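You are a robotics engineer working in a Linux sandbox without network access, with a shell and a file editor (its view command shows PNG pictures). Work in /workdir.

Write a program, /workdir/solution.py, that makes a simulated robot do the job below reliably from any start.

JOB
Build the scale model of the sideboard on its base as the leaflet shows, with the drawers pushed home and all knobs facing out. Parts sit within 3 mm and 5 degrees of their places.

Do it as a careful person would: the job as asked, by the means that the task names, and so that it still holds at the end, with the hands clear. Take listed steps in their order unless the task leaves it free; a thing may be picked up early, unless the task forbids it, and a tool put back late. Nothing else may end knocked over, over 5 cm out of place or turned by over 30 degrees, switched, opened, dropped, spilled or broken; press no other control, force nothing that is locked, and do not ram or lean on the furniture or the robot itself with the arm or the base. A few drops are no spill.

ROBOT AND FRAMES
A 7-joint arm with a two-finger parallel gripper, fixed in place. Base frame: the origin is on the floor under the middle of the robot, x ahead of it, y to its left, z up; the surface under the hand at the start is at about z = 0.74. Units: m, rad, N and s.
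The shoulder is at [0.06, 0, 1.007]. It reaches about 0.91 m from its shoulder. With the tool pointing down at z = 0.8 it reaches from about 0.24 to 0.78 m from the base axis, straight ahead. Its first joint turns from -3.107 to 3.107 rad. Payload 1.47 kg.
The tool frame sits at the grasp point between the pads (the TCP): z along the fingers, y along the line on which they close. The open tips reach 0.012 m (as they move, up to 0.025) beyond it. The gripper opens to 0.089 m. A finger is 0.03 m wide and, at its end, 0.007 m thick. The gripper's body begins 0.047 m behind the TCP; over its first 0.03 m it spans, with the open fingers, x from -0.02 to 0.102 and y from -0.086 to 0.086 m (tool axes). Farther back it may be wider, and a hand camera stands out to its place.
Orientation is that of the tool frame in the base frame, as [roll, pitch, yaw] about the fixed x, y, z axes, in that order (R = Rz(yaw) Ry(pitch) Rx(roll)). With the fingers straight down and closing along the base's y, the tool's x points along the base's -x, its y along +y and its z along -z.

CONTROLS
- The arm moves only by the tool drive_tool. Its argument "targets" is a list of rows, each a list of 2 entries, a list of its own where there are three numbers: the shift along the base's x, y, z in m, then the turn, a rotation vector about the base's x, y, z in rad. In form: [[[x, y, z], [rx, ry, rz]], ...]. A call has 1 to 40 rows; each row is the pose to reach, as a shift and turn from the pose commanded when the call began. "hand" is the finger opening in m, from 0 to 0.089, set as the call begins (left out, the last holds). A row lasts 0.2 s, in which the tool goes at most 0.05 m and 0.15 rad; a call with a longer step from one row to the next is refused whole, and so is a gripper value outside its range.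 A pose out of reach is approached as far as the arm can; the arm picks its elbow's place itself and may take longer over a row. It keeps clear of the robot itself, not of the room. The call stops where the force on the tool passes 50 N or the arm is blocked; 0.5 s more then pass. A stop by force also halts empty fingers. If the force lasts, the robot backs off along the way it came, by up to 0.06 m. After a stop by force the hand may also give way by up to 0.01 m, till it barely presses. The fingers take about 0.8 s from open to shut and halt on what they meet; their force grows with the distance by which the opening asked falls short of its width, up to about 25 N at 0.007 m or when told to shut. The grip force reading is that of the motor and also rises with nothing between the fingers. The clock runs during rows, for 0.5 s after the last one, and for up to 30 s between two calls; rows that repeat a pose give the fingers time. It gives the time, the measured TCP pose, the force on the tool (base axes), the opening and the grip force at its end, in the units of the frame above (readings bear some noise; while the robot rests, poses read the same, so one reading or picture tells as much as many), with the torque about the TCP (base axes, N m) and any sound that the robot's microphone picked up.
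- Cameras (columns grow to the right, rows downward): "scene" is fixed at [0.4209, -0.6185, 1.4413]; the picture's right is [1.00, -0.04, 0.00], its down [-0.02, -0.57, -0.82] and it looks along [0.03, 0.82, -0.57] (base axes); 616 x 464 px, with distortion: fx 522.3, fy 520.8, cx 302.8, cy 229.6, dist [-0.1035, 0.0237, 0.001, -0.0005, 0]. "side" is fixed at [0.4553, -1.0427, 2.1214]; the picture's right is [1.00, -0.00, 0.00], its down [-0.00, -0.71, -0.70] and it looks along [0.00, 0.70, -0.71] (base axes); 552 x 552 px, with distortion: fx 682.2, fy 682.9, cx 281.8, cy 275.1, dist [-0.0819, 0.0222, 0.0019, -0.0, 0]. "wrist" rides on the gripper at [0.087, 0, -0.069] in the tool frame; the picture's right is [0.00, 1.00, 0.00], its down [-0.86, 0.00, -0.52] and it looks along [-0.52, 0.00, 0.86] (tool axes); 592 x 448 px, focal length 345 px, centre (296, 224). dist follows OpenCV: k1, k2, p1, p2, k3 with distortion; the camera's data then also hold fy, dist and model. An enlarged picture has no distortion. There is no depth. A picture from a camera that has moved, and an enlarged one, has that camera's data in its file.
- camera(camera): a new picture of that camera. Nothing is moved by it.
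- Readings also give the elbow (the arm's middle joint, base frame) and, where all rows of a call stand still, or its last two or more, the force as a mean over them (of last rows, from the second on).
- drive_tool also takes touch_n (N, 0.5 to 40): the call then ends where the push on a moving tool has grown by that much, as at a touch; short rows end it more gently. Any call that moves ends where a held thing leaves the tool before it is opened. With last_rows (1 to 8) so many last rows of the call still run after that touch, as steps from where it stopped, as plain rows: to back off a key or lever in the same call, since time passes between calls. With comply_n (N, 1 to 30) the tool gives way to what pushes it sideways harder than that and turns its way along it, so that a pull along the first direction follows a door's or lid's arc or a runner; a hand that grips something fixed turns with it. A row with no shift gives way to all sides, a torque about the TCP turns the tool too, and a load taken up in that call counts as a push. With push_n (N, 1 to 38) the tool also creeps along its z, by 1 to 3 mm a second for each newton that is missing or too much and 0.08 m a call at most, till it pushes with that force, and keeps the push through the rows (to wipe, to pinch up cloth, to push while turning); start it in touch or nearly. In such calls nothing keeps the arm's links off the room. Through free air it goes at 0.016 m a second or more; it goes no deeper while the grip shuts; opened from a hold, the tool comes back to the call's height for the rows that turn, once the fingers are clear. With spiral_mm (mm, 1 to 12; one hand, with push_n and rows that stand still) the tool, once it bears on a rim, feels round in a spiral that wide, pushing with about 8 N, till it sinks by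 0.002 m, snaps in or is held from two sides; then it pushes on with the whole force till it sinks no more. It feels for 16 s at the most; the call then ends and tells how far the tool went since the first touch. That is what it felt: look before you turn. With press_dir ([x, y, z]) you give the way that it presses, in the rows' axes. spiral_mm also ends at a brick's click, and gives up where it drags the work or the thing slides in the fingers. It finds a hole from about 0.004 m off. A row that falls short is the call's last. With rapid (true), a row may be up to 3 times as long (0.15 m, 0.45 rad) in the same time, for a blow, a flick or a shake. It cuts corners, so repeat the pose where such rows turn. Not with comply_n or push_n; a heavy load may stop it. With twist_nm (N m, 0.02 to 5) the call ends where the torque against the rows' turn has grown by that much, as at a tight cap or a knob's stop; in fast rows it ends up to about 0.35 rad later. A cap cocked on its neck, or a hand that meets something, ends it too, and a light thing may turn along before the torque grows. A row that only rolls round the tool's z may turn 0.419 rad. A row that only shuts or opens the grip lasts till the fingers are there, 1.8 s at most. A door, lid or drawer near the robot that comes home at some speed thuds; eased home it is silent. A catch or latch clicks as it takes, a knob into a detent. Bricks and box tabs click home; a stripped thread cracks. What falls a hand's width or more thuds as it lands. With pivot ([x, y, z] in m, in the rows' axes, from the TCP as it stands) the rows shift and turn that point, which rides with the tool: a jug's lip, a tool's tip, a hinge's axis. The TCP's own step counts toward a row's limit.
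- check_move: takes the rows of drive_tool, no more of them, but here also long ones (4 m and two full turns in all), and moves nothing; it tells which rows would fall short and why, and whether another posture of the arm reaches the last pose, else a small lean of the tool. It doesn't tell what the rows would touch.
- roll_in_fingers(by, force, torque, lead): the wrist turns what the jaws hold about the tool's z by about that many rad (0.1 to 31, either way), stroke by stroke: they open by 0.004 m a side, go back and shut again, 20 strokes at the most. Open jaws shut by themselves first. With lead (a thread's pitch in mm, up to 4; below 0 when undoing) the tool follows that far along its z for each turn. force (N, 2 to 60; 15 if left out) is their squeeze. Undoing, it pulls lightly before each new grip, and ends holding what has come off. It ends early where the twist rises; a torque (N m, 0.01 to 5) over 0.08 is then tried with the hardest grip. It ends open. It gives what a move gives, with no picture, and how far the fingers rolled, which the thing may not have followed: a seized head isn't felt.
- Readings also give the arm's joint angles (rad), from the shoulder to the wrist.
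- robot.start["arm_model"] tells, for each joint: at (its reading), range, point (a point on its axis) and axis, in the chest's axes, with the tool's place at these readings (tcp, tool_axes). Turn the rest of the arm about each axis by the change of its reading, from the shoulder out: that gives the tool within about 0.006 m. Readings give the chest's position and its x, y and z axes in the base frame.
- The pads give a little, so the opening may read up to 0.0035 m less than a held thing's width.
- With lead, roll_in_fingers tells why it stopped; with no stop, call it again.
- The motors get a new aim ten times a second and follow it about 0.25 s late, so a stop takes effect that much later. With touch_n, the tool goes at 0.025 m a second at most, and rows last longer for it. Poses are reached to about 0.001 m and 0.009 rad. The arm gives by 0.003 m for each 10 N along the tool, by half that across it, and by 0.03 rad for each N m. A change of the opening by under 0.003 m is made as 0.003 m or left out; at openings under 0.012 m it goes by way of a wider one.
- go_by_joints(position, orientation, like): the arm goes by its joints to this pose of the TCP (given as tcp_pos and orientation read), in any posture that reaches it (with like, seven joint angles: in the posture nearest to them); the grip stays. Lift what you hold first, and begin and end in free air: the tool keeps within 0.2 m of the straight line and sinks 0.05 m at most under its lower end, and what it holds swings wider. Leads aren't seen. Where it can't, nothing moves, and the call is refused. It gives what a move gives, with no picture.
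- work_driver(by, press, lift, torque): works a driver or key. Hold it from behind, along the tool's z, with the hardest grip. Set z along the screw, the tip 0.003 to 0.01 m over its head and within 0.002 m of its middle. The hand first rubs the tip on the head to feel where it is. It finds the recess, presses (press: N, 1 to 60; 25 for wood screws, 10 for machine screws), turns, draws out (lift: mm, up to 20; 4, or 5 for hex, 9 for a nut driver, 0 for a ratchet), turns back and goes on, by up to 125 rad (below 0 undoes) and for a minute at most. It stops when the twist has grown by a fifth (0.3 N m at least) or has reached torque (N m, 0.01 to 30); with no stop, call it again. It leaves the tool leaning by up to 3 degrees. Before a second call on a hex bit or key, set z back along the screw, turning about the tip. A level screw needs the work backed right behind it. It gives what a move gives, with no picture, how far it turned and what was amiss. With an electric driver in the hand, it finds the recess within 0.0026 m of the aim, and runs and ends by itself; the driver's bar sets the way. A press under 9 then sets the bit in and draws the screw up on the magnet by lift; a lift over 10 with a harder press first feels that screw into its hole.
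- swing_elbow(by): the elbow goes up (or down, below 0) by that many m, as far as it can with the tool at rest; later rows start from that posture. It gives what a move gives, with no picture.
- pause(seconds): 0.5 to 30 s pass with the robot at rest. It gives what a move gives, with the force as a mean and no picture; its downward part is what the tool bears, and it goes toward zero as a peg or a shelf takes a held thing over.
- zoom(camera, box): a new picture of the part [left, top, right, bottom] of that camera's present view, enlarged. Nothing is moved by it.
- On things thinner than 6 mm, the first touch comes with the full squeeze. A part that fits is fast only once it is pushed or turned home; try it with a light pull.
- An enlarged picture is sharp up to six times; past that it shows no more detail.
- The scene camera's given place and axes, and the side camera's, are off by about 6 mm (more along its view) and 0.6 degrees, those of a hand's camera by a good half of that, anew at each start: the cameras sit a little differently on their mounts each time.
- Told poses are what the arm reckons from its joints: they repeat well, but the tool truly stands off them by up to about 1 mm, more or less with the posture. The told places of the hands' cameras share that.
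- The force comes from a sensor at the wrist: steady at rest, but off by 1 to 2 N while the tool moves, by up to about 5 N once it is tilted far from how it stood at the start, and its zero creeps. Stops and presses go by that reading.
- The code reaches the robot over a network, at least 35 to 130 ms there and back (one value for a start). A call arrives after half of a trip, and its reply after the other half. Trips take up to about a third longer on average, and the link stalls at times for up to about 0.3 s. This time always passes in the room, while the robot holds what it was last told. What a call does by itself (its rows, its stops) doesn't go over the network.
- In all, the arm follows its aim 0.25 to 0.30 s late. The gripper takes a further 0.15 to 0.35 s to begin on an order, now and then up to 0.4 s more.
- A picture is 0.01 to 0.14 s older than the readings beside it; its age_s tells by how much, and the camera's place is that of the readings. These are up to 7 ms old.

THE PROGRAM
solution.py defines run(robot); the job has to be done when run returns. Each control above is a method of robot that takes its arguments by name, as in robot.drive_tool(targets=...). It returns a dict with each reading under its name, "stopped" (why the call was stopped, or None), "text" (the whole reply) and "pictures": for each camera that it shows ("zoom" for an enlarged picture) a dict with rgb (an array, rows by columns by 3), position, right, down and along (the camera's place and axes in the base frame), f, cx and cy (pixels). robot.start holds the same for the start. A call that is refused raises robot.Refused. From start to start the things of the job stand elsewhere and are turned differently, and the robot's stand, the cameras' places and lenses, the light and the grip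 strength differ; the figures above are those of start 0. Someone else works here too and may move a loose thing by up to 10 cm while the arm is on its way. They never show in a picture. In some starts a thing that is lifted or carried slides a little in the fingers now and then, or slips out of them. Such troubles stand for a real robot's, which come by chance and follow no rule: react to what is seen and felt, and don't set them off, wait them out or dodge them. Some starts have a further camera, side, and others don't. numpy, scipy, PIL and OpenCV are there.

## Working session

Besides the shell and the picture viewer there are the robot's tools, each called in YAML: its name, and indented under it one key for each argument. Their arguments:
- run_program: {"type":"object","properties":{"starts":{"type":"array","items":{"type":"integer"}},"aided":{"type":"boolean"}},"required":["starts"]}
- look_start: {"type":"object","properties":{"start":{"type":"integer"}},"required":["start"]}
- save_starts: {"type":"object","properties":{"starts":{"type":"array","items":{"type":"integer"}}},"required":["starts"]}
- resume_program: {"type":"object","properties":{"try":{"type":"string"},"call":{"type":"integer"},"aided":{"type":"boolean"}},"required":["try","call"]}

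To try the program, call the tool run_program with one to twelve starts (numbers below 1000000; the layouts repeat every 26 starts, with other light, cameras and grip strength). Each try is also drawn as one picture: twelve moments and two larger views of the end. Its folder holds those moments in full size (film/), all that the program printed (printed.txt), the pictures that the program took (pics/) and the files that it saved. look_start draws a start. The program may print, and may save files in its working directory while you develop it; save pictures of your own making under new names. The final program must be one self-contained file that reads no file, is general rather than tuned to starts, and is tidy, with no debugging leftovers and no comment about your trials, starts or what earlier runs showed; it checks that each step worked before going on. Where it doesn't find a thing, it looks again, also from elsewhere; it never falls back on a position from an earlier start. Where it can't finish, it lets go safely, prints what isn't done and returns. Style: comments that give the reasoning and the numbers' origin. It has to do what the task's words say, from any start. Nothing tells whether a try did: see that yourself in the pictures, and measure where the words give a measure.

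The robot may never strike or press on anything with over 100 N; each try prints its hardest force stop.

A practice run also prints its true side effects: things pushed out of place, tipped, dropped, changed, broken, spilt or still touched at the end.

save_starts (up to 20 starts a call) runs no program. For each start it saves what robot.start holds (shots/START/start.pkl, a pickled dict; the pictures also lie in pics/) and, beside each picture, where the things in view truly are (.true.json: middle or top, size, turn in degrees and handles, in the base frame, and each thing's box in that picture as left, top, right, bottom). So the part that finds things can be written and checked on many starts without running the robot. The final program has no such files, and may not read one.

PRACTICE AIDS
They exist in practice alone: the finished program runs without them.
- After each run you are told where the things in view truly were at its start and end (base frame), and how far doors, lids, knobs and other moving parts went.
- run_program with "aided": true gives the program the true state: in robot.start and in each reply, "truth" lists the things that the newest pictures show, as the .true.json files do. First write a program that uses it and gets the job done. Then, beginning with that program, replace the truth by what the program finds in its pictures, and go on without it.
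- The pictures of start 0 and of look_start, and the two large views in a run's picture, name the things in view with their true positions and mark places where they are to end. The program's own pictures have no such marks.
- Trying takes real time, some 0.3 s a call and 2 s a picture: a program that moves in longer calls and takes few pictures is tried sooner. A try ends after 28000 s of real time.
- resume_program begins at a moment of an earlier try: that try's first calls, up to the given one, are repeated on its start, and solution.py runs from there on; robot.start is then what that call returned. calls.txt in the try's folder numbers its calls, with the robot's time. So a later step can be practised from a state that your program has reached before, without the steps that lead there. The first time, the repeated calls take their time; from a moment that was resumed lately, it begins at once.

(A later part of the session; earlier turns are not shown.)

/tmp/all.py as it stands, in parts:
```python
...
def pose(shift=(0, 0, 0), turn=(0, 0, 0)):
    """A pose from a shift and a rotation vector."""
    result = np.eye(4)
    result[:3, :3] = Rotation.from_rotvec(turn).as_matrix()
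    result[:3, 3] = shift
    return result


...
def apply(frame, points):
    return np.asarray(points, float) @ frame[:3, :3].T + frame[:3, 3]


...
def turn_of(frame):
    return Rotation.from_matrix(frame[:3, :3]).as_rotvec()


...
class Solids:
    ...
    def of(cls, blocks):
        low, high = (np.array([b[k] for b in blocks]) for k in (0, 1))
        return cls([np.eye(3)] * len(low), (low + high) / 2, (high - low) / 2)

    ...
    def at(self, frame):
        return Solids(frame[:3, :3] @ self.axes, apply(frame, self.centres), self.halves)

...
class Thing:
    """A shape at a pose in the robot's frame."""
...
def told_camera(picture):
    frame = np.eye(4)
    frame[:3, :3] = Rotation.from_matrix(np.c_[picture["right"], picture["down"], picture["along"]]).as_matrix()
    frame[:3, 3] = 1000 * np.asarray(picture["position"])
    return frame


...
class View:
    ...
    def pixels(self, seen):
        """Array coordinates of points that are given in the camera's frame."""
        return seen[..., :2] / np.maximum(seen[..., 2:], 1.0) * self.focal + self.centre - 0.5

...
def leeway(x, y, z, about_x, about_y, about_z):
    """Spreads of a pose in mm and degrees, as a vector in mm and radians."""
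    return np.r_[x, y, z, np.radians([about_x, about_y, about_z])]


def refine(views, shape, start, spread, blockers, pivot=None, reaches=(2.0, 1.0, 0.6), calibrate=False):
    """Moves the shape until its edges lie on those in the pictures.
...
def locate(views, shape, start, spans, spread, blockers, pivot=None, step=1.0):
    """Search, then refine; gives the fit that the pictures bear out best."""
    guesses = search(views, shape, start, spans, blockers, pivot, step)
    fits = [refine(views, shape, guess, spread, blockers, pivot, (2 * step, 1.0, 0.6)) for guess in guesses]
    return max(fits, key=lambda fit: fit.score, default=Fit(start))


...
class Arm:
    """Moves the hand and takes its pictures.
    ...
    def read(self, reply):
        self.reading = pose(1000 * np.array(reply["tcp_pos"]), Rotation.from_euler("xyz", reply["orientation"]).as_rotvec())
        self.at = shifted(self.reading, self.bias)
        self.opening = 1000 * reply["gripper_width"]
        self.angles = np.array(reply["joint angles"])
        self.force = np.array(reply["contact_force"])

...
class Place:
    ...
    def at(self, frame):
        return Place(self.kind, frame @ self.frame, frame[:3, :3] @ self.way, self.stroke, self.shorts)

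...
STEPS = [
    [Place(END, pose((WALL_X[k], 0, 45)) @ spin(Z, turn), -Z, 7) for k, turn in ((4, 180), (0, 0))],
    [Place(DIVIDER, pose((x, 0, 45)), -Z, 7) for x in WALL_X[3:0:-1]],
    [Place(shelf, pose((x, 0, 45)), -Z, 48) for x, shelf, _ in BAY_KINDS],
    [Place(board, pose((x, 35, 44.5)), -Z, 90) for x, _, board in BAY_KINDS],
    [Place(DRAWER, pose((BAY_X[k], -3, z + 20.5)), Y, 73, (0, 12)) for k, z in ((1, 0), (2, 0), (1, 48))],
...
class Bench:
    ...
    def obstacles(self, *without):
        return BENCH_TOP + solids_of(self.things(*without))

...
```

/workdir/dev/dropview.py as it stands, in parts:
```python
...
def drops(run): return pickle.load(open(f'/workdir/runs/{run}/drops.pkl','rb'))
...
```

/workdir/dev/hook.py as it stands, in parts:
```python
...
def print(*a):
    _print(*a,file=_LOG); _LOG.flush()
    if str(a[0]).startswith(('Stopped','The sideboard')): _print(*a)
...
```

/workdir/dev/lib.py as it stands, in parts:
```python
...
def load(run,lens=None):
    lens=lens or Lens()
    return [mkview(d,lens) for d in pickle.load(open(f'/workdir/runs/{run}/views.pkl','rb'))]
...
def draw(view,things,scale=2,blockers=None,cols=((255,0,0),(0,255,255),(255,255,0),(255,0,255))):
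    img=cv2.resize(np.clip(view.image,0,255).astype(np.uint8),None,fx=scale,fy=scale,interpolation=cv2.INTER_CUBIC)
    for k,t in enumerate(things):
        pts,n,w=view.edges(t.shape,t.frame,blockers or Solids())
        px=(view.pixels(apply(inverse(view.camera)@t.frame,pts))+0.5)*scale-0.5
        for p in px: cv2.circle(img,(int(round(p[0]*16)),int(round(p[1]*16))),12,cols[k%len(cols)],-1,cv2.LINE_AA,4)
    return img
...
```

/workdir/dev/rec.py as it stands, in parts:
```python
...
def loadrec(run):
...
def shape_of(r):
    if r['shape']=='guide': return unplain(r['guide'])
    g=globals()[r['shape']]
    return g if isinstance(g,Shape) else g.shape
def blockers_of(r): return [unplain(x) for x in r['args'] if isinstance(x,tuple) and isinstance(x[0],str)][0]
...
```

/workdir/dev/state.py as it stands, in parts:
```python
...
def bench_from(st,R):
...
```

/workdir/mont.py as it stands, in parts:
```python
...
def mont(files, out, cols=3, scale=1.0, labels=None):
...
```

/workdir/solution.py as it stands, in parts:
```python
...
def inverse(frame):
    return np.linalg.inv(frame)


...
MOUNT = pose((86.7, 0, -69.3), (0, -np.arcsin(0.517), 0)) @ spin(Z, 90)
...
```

```bash
cd /workdir && cat > dev/t17.py <<'E'
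from dev.rec import *
import re
for run in sys.argv[1:]:
    R=pickle.load(open(f'runs/{run}/rec.pkl','rb')); L=open(f'runs/{run}/log.txt').read().split('\n')
    C={c[0]:c for c in R['calls']}
    for i,l in enumerate(L):
        m=re.match(r'push_home call (\d+).*: (.*)',l)
        if m:
            n=int(m[1]); k=next(j for j in range(n+1,n+9) if 'touch_n' in C[j][2])
            F=lambda j:np.array(C[j][3]['contact_force']); way=np.array(C[k][2]['targets'][-1][0]); way/=np.linalg.norm(way)
            print(run[-7:],m[2],[x.strip() for x in L[i:i+9] if 'pushed' in x or 'seated' in x],'F along: before %.1f at %.1f after %.1f'%(F(k-1)@way,F(k)@way,F(k+1)@way))
E
python3 -m dev.t17 017_start7 017_start8 017_start9; grep -h "look_at_seat locate DRAWER" runs/017*/log.txt runs/013*/log.txt | cut -c1-150; grep -h "look_at_seat" runs/017*/log.txt runs/013*/log.txt | awk '{for(i=1;i<=NF;i++) if($i=="score") print $4,$(i+1),$(i+3)}' | sort -k2 -n | head -12; grep -h "come_over" runs/017*/log.txt runs/013*/log.txt | awk '{for(i=1;i<=NF;i++) if($i=="score") print $4,$(i+1),$(i+3)}' | sort -k2 -n | head -14 | tr '\n' ';'
```

```text
_start7 drawer ['pushed -2.0', 'seated: [ 0.  -0.3  0.4] 0.3 0.93 proud 0.4'] F along: before -0.4 at -2.9 after -0.0
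_start7 drawer ['pushed 1.9', 'seated: [ 1.8 -3.7  1.1] 1.1 0.91 proud 4.3'] F along: before 0.1 at 0.1 after 0.4
_start7 drawer ['pushed -0.2', 'seated: [ 0.6 -1.4  1.9] 0.9 0.96 proud 1.9'] F along: before 0.1 at -0.8 after 0.1
_start7 top plank ['pushed -2.0', 'seated: [-0.5  0.1 -0.4] 0.5 0.96 proud 0.4'] F along: before -1.0 at -3.8 after -0.7
_start7 top plank ['pushed 0.1', 'seated: [-0.1  0.  -0.4] 0.4 0.88 proud 0.2'] F along: before -0.2 at -0.8 after -0.0
_start8 drawer ['pushed 0.1', 'seated: [-1.9  0.3 -1.1] 0.1 0.88 proud -0.3'] F along: before 0.1 at -0.8 after 0.4
_start8 drawer ['pushed -2.0', 'seated: [ 1.   0.2 -0.9] 0.1 1.00 proud -0.1'] F along: before 0.1 at -3.3 after 0.1
_start8 top plank ['pushed 0.5', 'seated: [ 1.4  0.8 -1.5] 0.6 0.91 proud 0.3'] F along: before 0.4 at -0.5 after 0.4
_start9 drawer ['pushed -0.1', 'seated: [-2.   0.7 -2. ] 0.0 0.46 proud -0.6'] F along: before -0.3 at -1.1 after 0.2
    #233 look_at_seat locate DRAWER pics [217, 218, 219] score 0.93 shown 76 d=(0.0 -0.3 0.4 | 0.2 -0.0 -0.0)
    #259 look_at_seat locate DRAWER pics [234, 235, 236] score 0.91 shown 61 d=(1.8 -3.7 1.1 | 0.1 0.3 1.0)
    #263 look_at_seat locate DRAWER pics [237, 238, 239] score 0.96 shown 53 d=(0.6 -1.4 1.9 | 0.1 0.2 0.9)
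    #289 look_at_seat locate DRAWER pics [254, 255, 256] score 0.91 shown 183 d=(0.5 -0.4 0.4 | 0.4 -0.4 -0.1)
    #219 look_at_seat locate DRAWER pics [166, 167, 168] score 0.88 shown 30 d=(-1.9 0.3 -1.1 | 0.1 -0.0 0.1)
    #245 look_at_seat locate DRAWER pics [183, 184, 185] score 1.00 shown 9 d=(1.0 0.2 -0.9 | -0.0 0.0 -0.1)
    #271 look_at_seat locate DRAWER pics [200, 201, 202] score 0.89 shown 169 d=(0.3 0.2 -0.1 | -0.0 0.2 0.2)
    #225 look_at_seat locate DRAWER pics [169, 170, 171] score 0.46 shown 13 d=(-2.0 0.7 -2.0 | 0.0 -0.0 0.0)
DRAWER 0.46 13
WIDE_BOARD 0.79 63
WIDE_BOARD 0.81 73
DIVIDER 0.82 473
DIVIDER 0.83 495
END 0.84 407
DIVIDER 0.85 480
DIVIDER 0.85 550
DIVIDER 0.85 550
DIVIDER 0.87 508
NARROW_BOARD 0.87 62
WIDE_BOARD 0.87 72
DRAWER 0.03 94;DRAWER 0.06 97;PLANK 0.15 87;PLANK 0.20 86;NARROW_SHELF 0.67 48;DRAWER 0.84 99;DIVIDER 0.85 148;DOOR 0.86 117;DRAWER 0.86 65;DRAWER 0.87 96;NARROW_BOARD 0.87 40;WIDE_BOARD 0.87 44;WIDE_BOARD 0.87 44;DIVIDER 0.88 150;
```

```bash
cd /workdir && cat dev/exp.py; grep -v "^    #" runs/016_start31/log.txt | tail -22 | cut -c1-220; cat runs/016_start31/printed.txt | tail -20 | cut -c1-200; ls runs/016_start31 runs/016_start31/pics | head -30
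```

```text
def _run(robot):
    arm = Arm(robot); bench = Bench(arm); arm.unfold(); bench.survey(); b = Builder(arm, bench)
    _STATES.append(_state(bench))
    part=[p for p in bench.parts if p.kind is WIDE_BOARD][0]
    spot=next(bench.bare_spots(85))
    obs=bench.obstacles(part)
    g=min(grasps_for(part),key=lambda g:g.cost+b.planner.effort(part.frame@g.tool,(g.width,g.opening),obs))
    b.pick(part,g)
    goal=pose(spot+(TABLE+1)*Z)@spin(Z,heading(spot)-90)@pose((0,-40,0))@spin(X,-25)@pose((0,0,45.5))
    goal=min((goal,goal@spin(Z,180)),key=lambda f:abs(arm.joints.polar(f@g.tool)[3]))
    if part.frame[2,2]<0: goal=goal@spin(X,180)
    arm.travel(shifted(goal@g.tool,30*Z),obs,part.shape.solids.at(b.held)); arm.go(goal@g.tool,10); arm.grip(60); arm.go(shifted(arm.aim,60*Z)); b.part=None
    WIDE_BOARD.lying=[spin(X,90)]
    part.frame=pose(spot+TABLE*Z); 
    bench.find_again(part); _print('flat',_ps(part.frame))
    def tool_for():
        y=part.frame[:3,2]
        t=min((pose(part.frame[:3,3])@spin(Z,heading(y)+a)@spin(X,180) for a in (90,-90)),key=lambda t:abs(arm.joints.polar(t)[3]))
        t[2,3]=TABLE+0.5+tip_reach(89)
        return t
    def report(w): _print(w,'z %.1f F %s w %.1f'%(arm.at[2,3]-TABLE-tip_reach(89),arm.force,arm.opening))
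    def test():
        bench.watch(part.solids().corners(),5)
        arm.grip(84); w=arm.opening; report(' 84'); arm.grip(80); report(' 80'); bench.watch(part.solids().corners(),5); arm.go(shifted(arm.aim,12*Z),4); report(' lifted'); bench.watch(part.solids().corners(),5); arm.feel(shifted(arm.aim,-12*Z)); arm.grip(89); arm.go(shifted(arm.aim,30*Z)); 
    for dy in (0,1.0):
        tool=b.come_over(part,tool_for(),50,89.0)@pose((0,dy,0))
        arm.go(shifted(tool,8*Z))
        arm.feel(shifted(tool,-6*Z),4.0); report('straight'); arm.follow([shifted(arm.aim,-1.5*Z)]*2); report(' on');  arm.follow([shifted(arm.aim,-1.5*Z)]*2); report(' on'); arm.follow([shifted(arm.aim,3*Z)]*2); report(' back'); test()
        bench.find_again(part); _print('flat',_ps(part.frame))
pick call 56 t=141 cpu=58: wide backboard at (426.0 -283.6 793.2 | 0.6 -0.4 -78.6) cost 0.00 tool [-38. 463. 846. -41.   1.  -0.]
find_again call 66 t=175 cpu=58: wide backboard at (625.3 -90.3 740.0 | 0.0 0.0 0.0)
      call 74 t=194 drive_tool stopped: stopped in row 11: the force on the tool changed by as much as was asked; the commanded pose now lies on the row's line, as far along as the tool got F=[-0.2, 0.0, 0.7] w=89.3
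      call 80 t=199 drive_tool stopped: stopped in row 1: the held thing left the tool; the commanded pose is now the measured one F=[0.0, 0.0, 1.2] w=84.3
find_again call 89 t=206 cpu=60: wide backboard at (621.3 -89.0 741.7 | 65.7 -74.2 -74.4)
      call 97 t=224 drive_tool stopped: stopped in row 10: the force on the tool changed by as much as was asked; the commanded pose now lies on the row's line, as far along as the tool got F=[0.5, -0.1, 0.6] w=89.3
      call 104 t=230 drive_tool stopped: stopped in row 1: the held thing left the tool; the commanded pose is now the measured one F=[-0.6, 0.2, 1.9] w=75.9
find_again call 112 t=236 cpu=61: wide backboard at (618.6 -88.5 741.5 | 72.6 64.0 64.5)
flat (621.2 -88.4 741.7 | 65.8 -74.5 -74.5)
straight z -2.7 F [-0.2  0.   0.7] w 89.3
 on z -2.8 F [-0.2  0.   2.2] w 89.3
 on z -3.5 F [-1.4  0.1  5.3] w 89.3
 back z -2.7 F [-0.3  0.1  0.3] w 89.3
 84 z 0.7 F [0.  0.  1.2] w 84.3
 80 z 2.3 F [-0.5 -0.3  3.9] w 80.4
 lifted z 12.0 F [ 0.1  0.  -0.4] w 79.5
flat (618.5 -88.3 741.7 | 72.4 64.2 64.2)
straight z -2.9 F [ 0.5 -0.1  0.6] w 89.3
 on z -3.1 F [ 0.1 -0.1  2.4] w 89.3
 on z -3.5 F [-0.9  0.1  5.2] w 89.3
 back z -2.5 F [0.7 0.1 0.3] w 89.3
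 84 z 1.5 F [ 0.9 -0.2  5.6] w 83.7
 80 z 4.1 F [-0.6  0.2  1.9] w 75.9
 lifted z 14.9 F [ 0.  -0.1  0. ] w 79.5
flat (613.7 -87.8 741.7 | 72.4 64.2 64.2)
end t=244 cpu=62
runs/016_start31:
calls.txt
film
film.png
log.txt
pics
printed.txt
rec.pkl
solution.py

runs/016_start31/pics:
000_scene.json
000_scene.png
000_side.json
000_side.png
000_wrist.json
000_wrist.png
006_wrist.json
006_wrist.png
008_wrist.json
008_wrist.png
011_wrist.json
011_wrist.png
013_wrist.json
013_wrist.png
016_wrist.json
016_wrist.png
018_wrist.json
018_wrist.png
023_wrist.json
```

```bash
cd /workdir && python3 - <<'E'
from dev.rec import *
V,rec,R=loadrec('016_start31')
for n,name,k,rep in R['calls']:
    if 73<=n<=86 or 97<=n<=107:
        if name=='drive_tool': print(n,len(k['targets']),np.round(1000*np.array(k['targets'][-1][0]),1),{a:b for a,b in k.items() if a!='targets'},np.round(1000*np.array(rep['tcp_pos']),1),rep['contact_force'],rep['gripper_width'],rep['grip_force'],(rep['stopped'] or '')[:60])
idx=[i for i,v in enumerate(R['views']) if 77<=v['call']<=87 and v['lens']!=0]
print(idx,[R['views'][i]['call'] for i in idx])
ims=[V[i].image.astype(np.uint8) for i in idx]
mont([cv2.resize(i,(592,448)) for i in ims[::2]+ims[1::2]],'v/a.png',3,0.9)
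E
```

```text
73 2 [ -0.   -2.9 -42.5] {} [621.  -90.3 764.5] [0.2, 0.1, 0.0] 0.0888 0.0 
74 11 [  0.   0. -14.] {'touch_n': 4.0} [621.  -90.1 754. ] [-0.2, 0.0, 0.7] 0.0893 0.2 stopped in row 11: the force on the tool changed by as much 
75 2 [ 0.   0.  -1.5] {} [621.1 -90.1 753.9] [-0.2, 0.0, 2.2] 0.0893 0.6 
76 2 [ 0.   0.  -1.5] {} [621.3 -89.9 753.2] [-1.4, 0.1, 5.3] 0.0893 0.5 
77 2 [0. 0. 3.] {} [621.2 -89.8 754. ] [-0.3, 0.1, 0.3] 0.0893 0.5 
80 1 [0. 0. 0.] {'hand': 0.084} [622.4 -90.2 757.4] [0.0, 0.0, 1.2] 0.0843 0.5 stopped in row 1: the held thing left the tool; the commande
81 1 [0. 0. 0.] {'hand': 0.08} [622.8 -90.3 759. ] [-0.5, -0.3, 3.9] 0.0804 1.7 
84 4 [ 0.  0. 12.] {} [622.7 -90.3 768.7] [0.1, 0.0, -0.4] 0.0795 0.0 
97 11 [  0.   0. -14.] {'touch_n': 4.0} [617.5 -89.9 753.8] [0.5, -0.1, 0.6] 0.0893 0.1 stopped in row 10: the force on the tool changed by as much 
98 2 [ 0.   0.  -1.5] {} [617.5 -89.9 753.6] [0.1, -0.1, 2.4] 0.0893 0.2 
99 2 [ 0.   0.  -1.5] {} [617.8 -89.9 753.2] [-0.9, 0.1, 5.2] 0.0893 0.7 
100 2 [0. 0. 3.] {} [617.3 -89.7 754.2] [0.7, 0.1, 0.3] 0.0893 0.5 
103 1 [0. 0. 0.] {'hand': 0.084} [619.4 -89.9 758.2] [0.9, -0.2, 5.6] 0.0837 5.8 
104 1 [0. 0. 0.] {'hand': 0.08} [620.1 -90.2 760.8] [-0.6, 0.2, 1.9] 0.0759 0.9 stopped in row 1: the held thing left the tool; the commande
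107 4 [ 0.  0. 12.] {} [620.4 -90.2 771.6] [0.0, -0.1, 0.0] 0.0795 0.1 
[33, 34, 35, 36, 37, 38] [78, 79, 82, 83, 85, 86]
```

View /workdir/v/a.png

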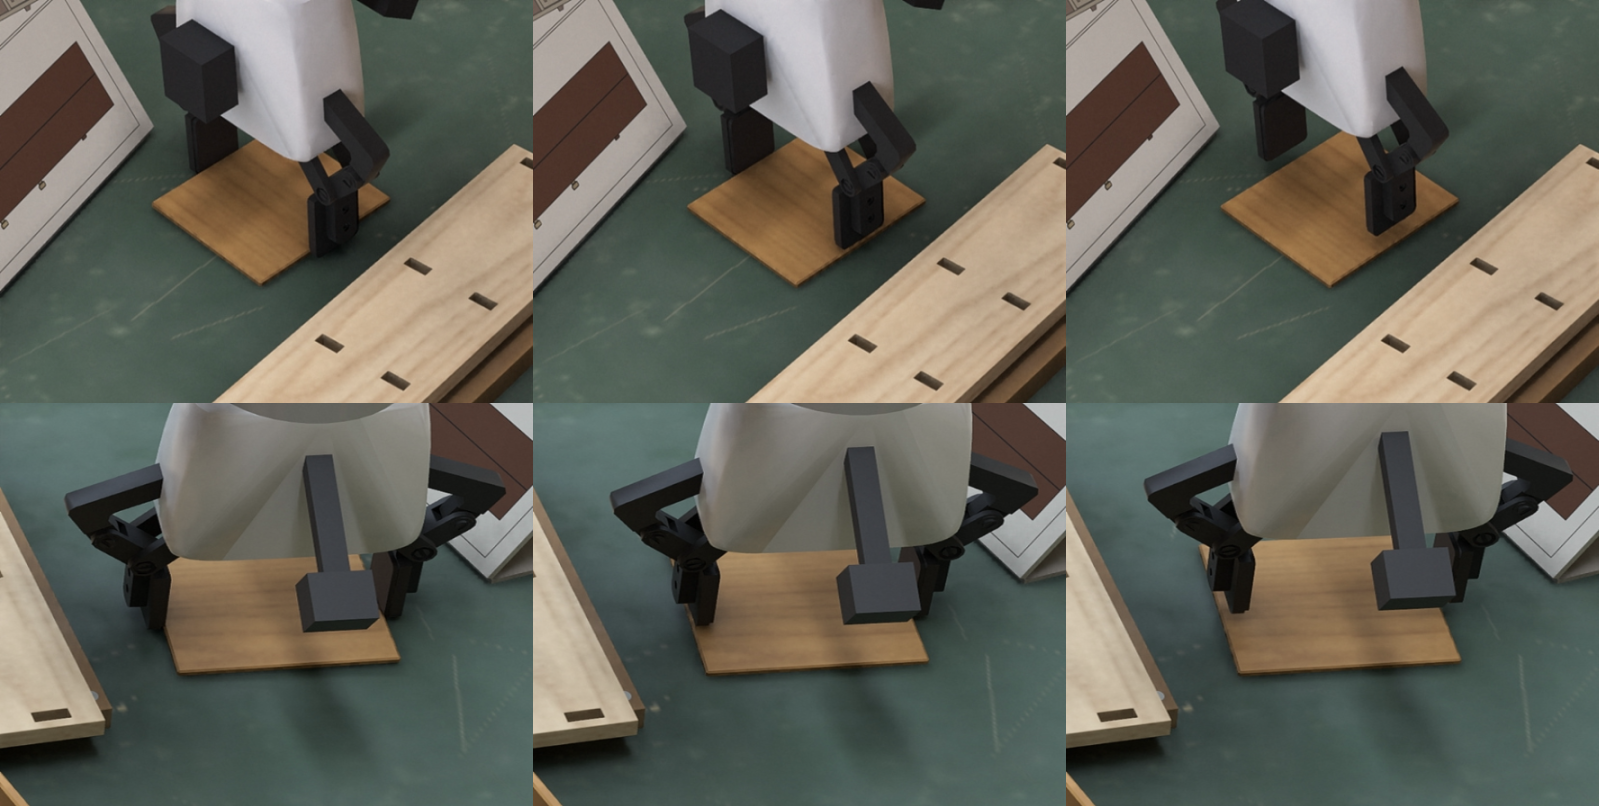

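```bash
cd /workdir && grep -n -A4 "^def tip_reach" runs/016_start31/solution.py; grep -n "^MOUNT" runs/016_start31/solution.py; python3 - <<'E'
from dev.rec import *
for run in ('016_start31','017_start7','017_start8','017_start9'):
    R=pickle.load(open(f'runs/{run}/rec.pkl','rb'))
    C={c[0]:c for c in R['calls']}; out=[]
    for v in R['views']:
        if v['lens']==0 and v['call'] in C:
            rep=C[v['call']][3]
            if 'tcp_pos' not in rep:
                rep=next(C[j][3] for j in range(v['call'],0,-1) if 'tcp_pos' in C[j][3])
            T=v['told']@inverse(MOUNT); d=T[:3,3]-1000*np.array(rep['tcp_pos'])
            out.append(np.r_[d,T[:3,:3].T@d,1000*rep['gripper_width']])
    out=np.array(out); print(run,len(out),out.mean(0).round(2),out.std(0).round(2)); 
    if run[:3]=='016': print(out[-8:].round(1))
E
```

```text
214:def tip_reach(opening):
215-    """How far the tips lie beyond the TCP: the fingers swing on 55 mm links (fitted by touch)."""
216-    return np.sqrt(55.0 ** 2 - (opening / 2 - 10) ** 2) - 30.0
217-
218-
211:MOUNT = pose((86.7, 0, -69.3), (0, -np.arcsin(0.517), 0)) @ spin(Z, 90)
016_start31 29 [-5.000e-02 -4.600e-01 -3.970e+00 -2.170e+00  3.300e-01  3.430e+00
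  8.629e+01] [ 0.5   0.82  0.33  0.51  0.31  0.27 13.19]
[[-0.2 -0.6 -3.8 -2.1  0.6  3.2 88.8]
 [-0.2 -0.4 -4.1 -2.2  0.4  3.4 88.8]
 [ 0.2  1.3 -3.4 -1.3 -0.1  3.5 88.8]
 [-0.1 -0.6 -4.1 -2.2  0.6  3.5 88.8]
 [ 0.1 -0.5 -4.2 -2.   0.4  3.7 88.8]
 [ 0.   1.2 -3.2 -1.2  0.1  3.2 88.8]
 [ 0.  -0.8 -4.2 -2.1  0.9  3.7 88.5]
 [-0.1 -0.6 -3.9 -1.9  0.5  3.4 88.5]]
017_start7 192 [-0.76  0.91  0.24 -0.41 -0.47 -0.3  60.23] [ 0.16  0.16  0.17  0.83  0.56  0.28 32.57]
017_start8 110 [ 0.93  0.8   0.16  0.42 -0.5  -0.1  40.06] [ 0.16  0.15  0.17  0.52  0.91  0.27 30.99]
017_start9 150 [ 1.110e+00 -6.000e-02  2.100e-01  3.700e-01 -2.000e-02 -1.300e-01
  5.959e+01] [ 0.16  0.14  0.19  0.57  0.89  0.29 29.66]
```

```bash
cd /workdir && cat > dev/t18.py <<'E'
from dev.rec import *
np.set_printoptions(suppress=True,precision=2,linewidth=200)
for run in sorted(os.listdir('runs')):
    try: R=pickle.load(open(f'runs/{run}/rec.pkl','rb')); C={c[0]:c for c in R['calls']}
    except Exception: continue
    A=[];B=[];T=[]
    for v in R['views']:
        if v.get('lens',0)==0 and v.get('call',0)>1:
            rep=next(C[j][3] for j in range(v['call'],0,-1) if 'tcp_pos' in C[j][3])
            F=v['told']@inverse(MOUNT); d=F[:3,3]-1000*np.array(rep['tcp_pos'])
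            A.append(np.c_[np.eye(3),F[:3,:3]]); B.append(d); T.append(np.degrees(turn_of(inverse(pose(turn=Rotation.from_euler('xyz',rep['orientation']).as_rotvec()))@F)))
    if not A: continue
    x=np.linalg.lstsq(np.concatenate(A),np.concatenate(B),rcond=None)[0]
    print(run,len(A),'base',x[:3],'tool',x[3:],'res',(np.concatenate(A)@x-np.concatenate(B)).std().round(2),'turn',np.mean(T,0),'f',R['views'][0]['f'], 'lens',R['lenses'][0][:3,3] if 'lenses' in R else '')
E
python3 -m dev.t18; ls shots | tr '\n' ' '; python3 - <<'E'
from dev.rec import *
np.set_printoptions(suppress=True,precision=2,linewidth=200)
for s in sorted(map(int,os.listdir('shots'))):
    st=pickle.load(open(f'shots/{s}/start.pkl','rb')); p=st['pictures']['wrist']
    tool=pose(1000*np.array(st['tcp_pos']),Rotation.from_euler('xyz',st['orientation']).as_rotvec())
    M=inverse(tool)@told_camera(p); print(s,M[:3,3],np.degrees(turn_of(inverse(MOUNT)@M)),p['f'],p['rgb'].shape,[k for k in p if k not in ('rgb','position','right','down','along','f','cx','cy')],list(st['pictures']))
E
```

```text
013_start2 125 base [0.48 0.59 0.09] tool [-0.05 -0.06 -0.09] res 0.15 turn [-0.   -0.01  0.05] f 344.8 lens [ 0.57 -4.88 -2.87]
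013_start4 105 base [0.79 0.09 0.32] tool [-0.02 -0.06  0.11] res 0.17 turn [-0.01 -0.02  0.02] f 344.8 lens [ 1.19  2.8  -1.42]
014_start26 60 base [-0.73  0.75  0.35] tool [-0.02  0.1   0.14] res 0.15 turn [ 0.    0.   -0.06] f 344.8 lens [-2.91 -0.83 -2.4 ]
014_start28 56 base [-0.45  1.05  0.27] tool [-0.04 -0.08  0.02] res 0.17 turn [-0.01 -0.02  0.05] f 344.8 lens [-2.31  1.35  3.09]
014_start29 60 base [-1.08  0.47  0.31] tool [-0.08 -0.02  0.04] res 0.16 turn [ 0.02 -0.04  0.01] f 344.8 lens [-3.3   1.47 -3.56]
014_start31 52 base [ 0.04 -0.72  0.17] tool [-2.23 -0.05  3.66] res 0.16 turn [0.01 0.02 0.03] f 344.8 lens [ -0.14  -0.64 -12.5 ]
015_start31 27 base [ 0.1  -0.66  0.04] tool [-2.24 -0.05  3.51] res 0.15 turn [0.01 0.01 0.03] f 344.8 lens [ -0.12  -0.53 -12.3 ]
016_start31 29 base [ 0.03 -0.66 -0.16] tool [-2.11 -0.    3.32] res 0.17 turn [0.01 0.03 0.03] f 344.8 lens [ -0.36  -0.43 -12.51]
017_start10 134 base [-0.16 -0.82  0.17] tool [-0.02  0.08  0.05] res 0.18 turn [ 0.02  0.03 -0.08] f 344.8 lens [ 3.    4.11 -6.17]
017_start7 192 base [-0.74  0.92  0.21] tool [-0.03  0.02 -0.04] res 0.16 turn [-0.02 -0.03 -0.01] f 344.8 lens [ 5.24 -2.59  5.92]
017_start8 110 base [0.93 0.78 0.11] tool [-0.   -0.04 -0.06] res 0.16 turn [-0.01  0.02  0.03] f 344.8 lens [-1.9   2.64 -1.85]
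017_start9 150 base [ 1.12 -0.07  0.3 ] tool [-0.06  0.01  0.08] res 0.16 turn [ 0.02 -0.01 -0.02] f 344.8 lens [-2.49 -0.61 -0.82]
0 1 10 11 12 2 3 4 5 6 7 8 9 0 [ 86.3   -1.08 -69.4 ] [-0.08  0.06 -0.06] 344.8 (448, 592, 3) ['age_s'] ['scene', 'wrist', 'side']
1 [ 85.7   -0.28 -69.5 ] [ 0.03  0.02 -0.03] 344.8 (448, 592, 3) ['age_s'] ['scene', 'wrist', 'side']
2 [ 86.3    0.57 -69.7 ] [ 0.04  0.   -0.03] 344.8 (448, 592, 3) ['age_s'] ['scene', 'wrist', 'side']
3 [ 87.6   -0.11 -69.5 ] [ 0.05 -0.01 -0.05] 344.8 (448, 592, 3) ['age_s'] ['scene', 'wrist', 'side']
4 [ 85.7    0.29 -69.2 ] [ 0.05 -0.08 -0.  ] 344.8 (448, 592, 3) ['age_s'] ['scene', 'wrist', 'side']
5 [ 85.9   -0.43 -69.4 ] [-0.05 -0.02  0.08] 344.8 (448, 592, 3) ['age_s'] ['scene', 'wrist', 'side']
6 [ 87.36  -0.61 -69.68] [0.02 0.05 0.12] 344.8 (448, 592, 3) ['age_s'] ['scene', 'wrist', 'side']
7 [ 87.54   0.69 -69.63] [ 0.01  0.01 -0.  ] 344.8 (448, 592, 3) ['age_s'] ['scene', 'wrist', 'side']
8 [ 85.8    0.41 -69.8 ] [-0.04  0.01 -0.  ] 344.8 (448, 592, 3) ['age_s'] ['scene', 'wrist', 'side']
9 [ 85.44   0.12 -69.43] [-0.03  0.02 -0.  ] 344.8 (448, 592, 3) ['age_s'] ['scene', 'wrist', 'side']
10 [ 86.8   -0.91 -69.5 ] [-0.05  0.06 -0.13] 344.8 (448, 592, 3) ['age_s'] ['scene', 'wrist', 'side']
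11 [ 86.1    1.31 -69.5 ] [-0.04  0.01  0.  ] 344.8 (448, 592, 3) ['age_s'] ['scene', 'wrist', 'side']
12 [ 87.13  -0.01 -69.29] [ 0.01  0.06 -0.07] 344.8 (448, 592, 3) ['age_s'] ['scene', 'wrist', 'side']
```

save_starts:
  starts: [27,30,31,32,33,34,35,36,37,38,52,53,54,55,56,57,2600,2601,26002,260003]

```text
shots/27: start.pkl, pics/000_scene.true.json, pics/000_wrist.true.json, pics/000_side.true.json
shots/30: start.pkl, pics/000_scene.true.json, pics/000_wrist.true.json, pics/000_side.true.json
shots/31: start.pkl, pics/000_scene.true.json, pics/000_wrist.true.json, pics/000_side.true.json
shots/32: start.pkl, pics/000_scene.true.json, pics/000_wrist.true.json, pics/000_side.true.json
shots/33: start.pkl, pics/000_scene.true.json, pics/000_wrist.true.json, pics/000_side.true.json
shots/34: start.pkl, pics/000_scene.true.json, pics/000_wrist.true.json, pics/000_side.true.json
shots/35: start.pkl, pics/000_scene.true.json, pics/000_wrist.true.json, pics/000_side.true.json
shots/36: start.pkl, pics/000_scene.true.json, pics/000_wrist.true.json, pics/000_side.true.json
shots/37: start.pkl, pics/000_scene.true.json, pics/000_wrist.true.json, pics/000_side.true.json
shots/38: start.pkl, pics/000_scene.true.json, pics/000_wrist.true.json, pics/000_side.true.json
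shots/52: start.pkl, pics/000_scene.true.json, pics/000_wrist.true.json, pics/000_side.true.json
shots/53: start.pkl, pics/000_scene.true.json, pics/000_wrist.true.json, pics/000_side.true.json
shots/54: start.pkl, pics/000_scene.true.json, pics/000_wrist.true.json, pics/000_side.true.json
shots/55: start.pkl, pics/000_scene.true.json, pics/000_wrist.true.json, pics/000_side.true.json
shots/56: start.pkl, pics/000_scene.true.json, pics/000_wrist.true.json, pics/000_side.true.json
shots/57: start.pkl, pics/000_scene.true.json, pics/000_wrist.true.json, pics/000_side.true.json
shots/2600: start.pkl, pics/000_scene.true.json, pics/000_wrist.true.json, pics/000_side.true.json
shots/2601: start.pkl, pics/000_scene.true.json, pics/000_wrist.true.json, pics/000_side.true.json
shots/26002: start.pkl, pics/000_scene.true.json, pics/000_wrist.true.json, pics/000_side.true.json
shots/260003: start.pkl, pics/000_scene.true.json, pics/000_wrist.true.json, pics/000_side.true.json
```

```bash
cd /workdir && python3 - <<'E'
from dev.rec import *
np.set_printoptions(suppress=True,precision=2,linewidth=200)
for s in sorted(map(int,os.listdir('shots'))):
    if s<26: continue
    st=pickle.load(open(f'shots/{s}/start.pkl','rb')); p=st['pictures']['wrist']
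    tool=pose(1000*np.array(st['tcp_pos']),Rotation.from_euler('xyz',st['orientation']).as_rotvec())
    M=inverse(MOUNT)@inverse(tool)@told_camera(p); 
    am=st['arm_model']; ch=np.array(st['chest position'])+np.array(st['chest axes']).T@np.array(am['tcp'])
    print(s,M[:3,3],p['f'],p['cx'],p['cy'],'model tcp-reading',1000*(ch-st['tcp_pos']),np.round(st['chest position'],3),[round(st['pictures'][c]['f']) for c in ('scene','side')])
E
cat shots/31/pics/000_wrist.json; echo; cat shots/5/pics/000_wrist.json
```

```text
27 [0.08 1.03 0.62] 344.8 296.0 224.0 model tcp-reading [0.1 0.3 0. ] [0.   0.   1.01] [563, 416]
30 [1.09 1.01 0.26] 344.8 296.0 224.0 model tcp-reading [0.2 0.  0.2] [ 0.   -0.    1.01] [384, 682]
31 [-0.64  0.16  4.18] 344.8 296.0 224.0 model tcp-reading [ 0.01  0.09 -0.2 ] [0.   0.   1.01] [434, 611]
32 [1.08 0.84 0.16] 344.8 296.0 224.0 model tcp-reading [0.  0.1 0.1] [0.   0.   1.01] [563, 506]
33 [0.25 0.8  0.6 ] 344.8 296.0 224.0 model tcp-reading [-0.1  0.2 -0.1] [0.   0.   1.01] [397, 516]
34 [-0.41 -0.67 -0.64] 344.8 296.0 224.0 model tcp-reading [-0.2  0.1  0.2] [-0.    0.    1.01] [423, 404]
35 [-0.48  1.13  0.5 ] 344.8 296.0 224.0 model tcp-reading [-0.1  0.   0. ] [-0.   -0.    1.01] [563, 490]
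36 [0.17 0.79 0.24] 344.8 296.0 224.0 model tcp-reading [-0.1  0.  -0.1] [ 0.   -0.    1.01] [383, 638]
37 [0.88 0.57 0.23] 344.8 296.0 224.0 model tcp-reading [ 0.02  0.11 -0.  ] [-0.    0.    1.01] [563, 682]
38 [-0.54  0.39  0.12] 344.8 296.0 224.0 model tcp-reading [0.3 0.  0.2] [ 0.   -0.    1.01] [405, 532]
52 [ 0.38 -0.14 -0.55] 344.8 296.0 224.0 model tcp-reading [ 0.1 -0.2  0. ] [ 0.   -0.    1.01] [563, 538]
53 [1.   0.7  0.19] 344.8 296.0 224.0 model tcp-reading [-0.4  0.   0. ] [-0.   -0.    1.01] [518, 478]
54 [ 0.71 -0.5  -0.27] 344.8 296.0 224.0 model tcp-reading [-0.2  0.1 -0.1] [ 0.   -0.    1.01] [563, 682]
55 [ 1.05 -0.12 -0.19] 344.8 296.0 224.0 model tcp-reading [-0.11 -0.02 -0.1 ] [-0.    0.    1.01] [478, 456]
56 [0.   0.65 0.28] 344.8 296.0 224.0 model tcp-reading [0.1 0.  0. ] [0.   0.   1.01] [408, 449]
57 [-0.95 -0.75 -0.6 ] 344.8 296.0 224.0 model tcp-reading [-0.27 -0.26 -0.2 ] [ 0.   -0.    1.01] [408, 577]
2600 [-1.18 -0.1  -0.41] 344.8 296.0 224.0 model tcp-reading [-0.1  0.  -0. ] [-0.    0.    1.01] [522, 614]
2601 [-0.51 -0.84 -0.74] 344.8 296.0 224.0 model tcp-reading [ 0.1 -0.1 -0.2] [ 0.   -0.    1.01] [410, 682]
26002 [-0.49  0.22  0.02] 344.8 296.0 224.0 model tcp-reading [ 0.1 -0.2 -0.1] [ 0.   -0.    1.01] [408, 601]
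260003 [1.47 0.54 4.53] 344.8 296.0 224.0 model tcp-reading [-0.16  0.24 -0.1 ] [-0.    0.    1.01] [516, 682]
{"position": [0.3846, -0.0196, 1.0736], "right": [0.0011, 1.0, 0.0012], "down": [0.8552, -0.0016, 0.5182], "along": [0.5182, 0.0004, -0.8552], "f": 344.8, "cx": 296.0, "cy": 224.0, "age_s": 0.096}
{"position": [0.3087, 0.1822, 1.1522], "right": [-0.0003, 1.0, 0.0008], "down": [0.8555, -0.0002, 0.5177], "along": [0.5177, 0.0008, -0.8555], "f": 344.8, "cx": 296.0, "cy": 224.0, "age_s": 0.026}
```

```bash
cd /workdir
python3 - <<'E'
from dev.state import *
from dev.dropview import drops
V,rec,R=loadrec('017_start9'); d=drops('017_start9')[0]
b=bench_from(d['state'],R); part=b.parts[d['part']]
place=STEPS[4][0].at(b.base.frame)
ims=[]
for i in d['views']:
    v=V[i]; f=refine([v],part.shape,place.frame,leeway(1,1,1,1,1,1),b.obstacles(part)); print(i,round(f.score,2),round(f.shown),ps(inverse(place.frame)@f.frame))
    im=draw(v,[Thing(part.shape,place.frame)],4,b.obstacles(part)); c=(v.pixels(apply(inverse(v.camera),apply(place.frame,(0,-33,0))))*4).astype(int)
    ims.append(cv2.getRectSubPix(im,(400,400),c.astype(float).tolist()))
f=refine([V[i] for i in d['views']],part.shape,place.frame,leeway(1,1,1,1,1,1),b.obstacles(part)); print(f.score,f.shown,ps(inverse(place.frame)@f.frame))
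mont(ims,'v/a.png',3,1)
V,rec,R=loadrec('017_start7'); r=rec[115]
for sp in (leeway(2,2,.4,.5,.5,1.5),leeway(2,2,1.5,1,1,1.5)):
    f=locate(V.of(r),shape_of(r),r['start'],leeway(6,6,0,0,0,4),sp,blockers_of(r)); print(f.score,f.shown,ps(f.frame))
    f=refine(V.of(r),shape_of(r),f.frame,sp,blockers_of(r),reaches=(3,2,1,.6)); print(' ',f.score,f.shown,ps(f.frame))
E
```

```text
172 0.92 17 (-0.2 -0.1 -0.2 | 0.1 0.0 -0.2)
173 0.78 21 (0.2 -0.0 0.0 | 0.0 0.1 0.1)
174 0.83 32 (-0.5 0.3 0.2 | -0.0 -0.1 -0.2)
175 0.89 17 (-0.0 -0.2 0.1 | 0.2 0.1 0.0)
176 0.81 27 (-0.4 0.2 -0.2 | 0.1 -0.1 0.1)
177 0.89 21 (-0.2 -0.0 -0.3 | 0.0 0.1 -0.1)
0.8450013043783592 128.9933001029905 (-0.8 -0.1 -0.1 | -0.1 -0.1 0.0)
0.684104620269041 48.12718334642745 (401.4 573.9 760.5 | 0.1 0.2 -22.0)
  0.8615783644682451 48.12718334642745 (401.7 573.8 760.5 | 0.0 -0.0 -22.2)
0.8931968635657962 48.12718334642745 (401.8 573.7 760.4 | 0.1 -1.2 -22.2)
  0.8733749645886549 48.12718334642745 (401.9 573.7 760.4 | 0.3 -1.4 -22.3)
```

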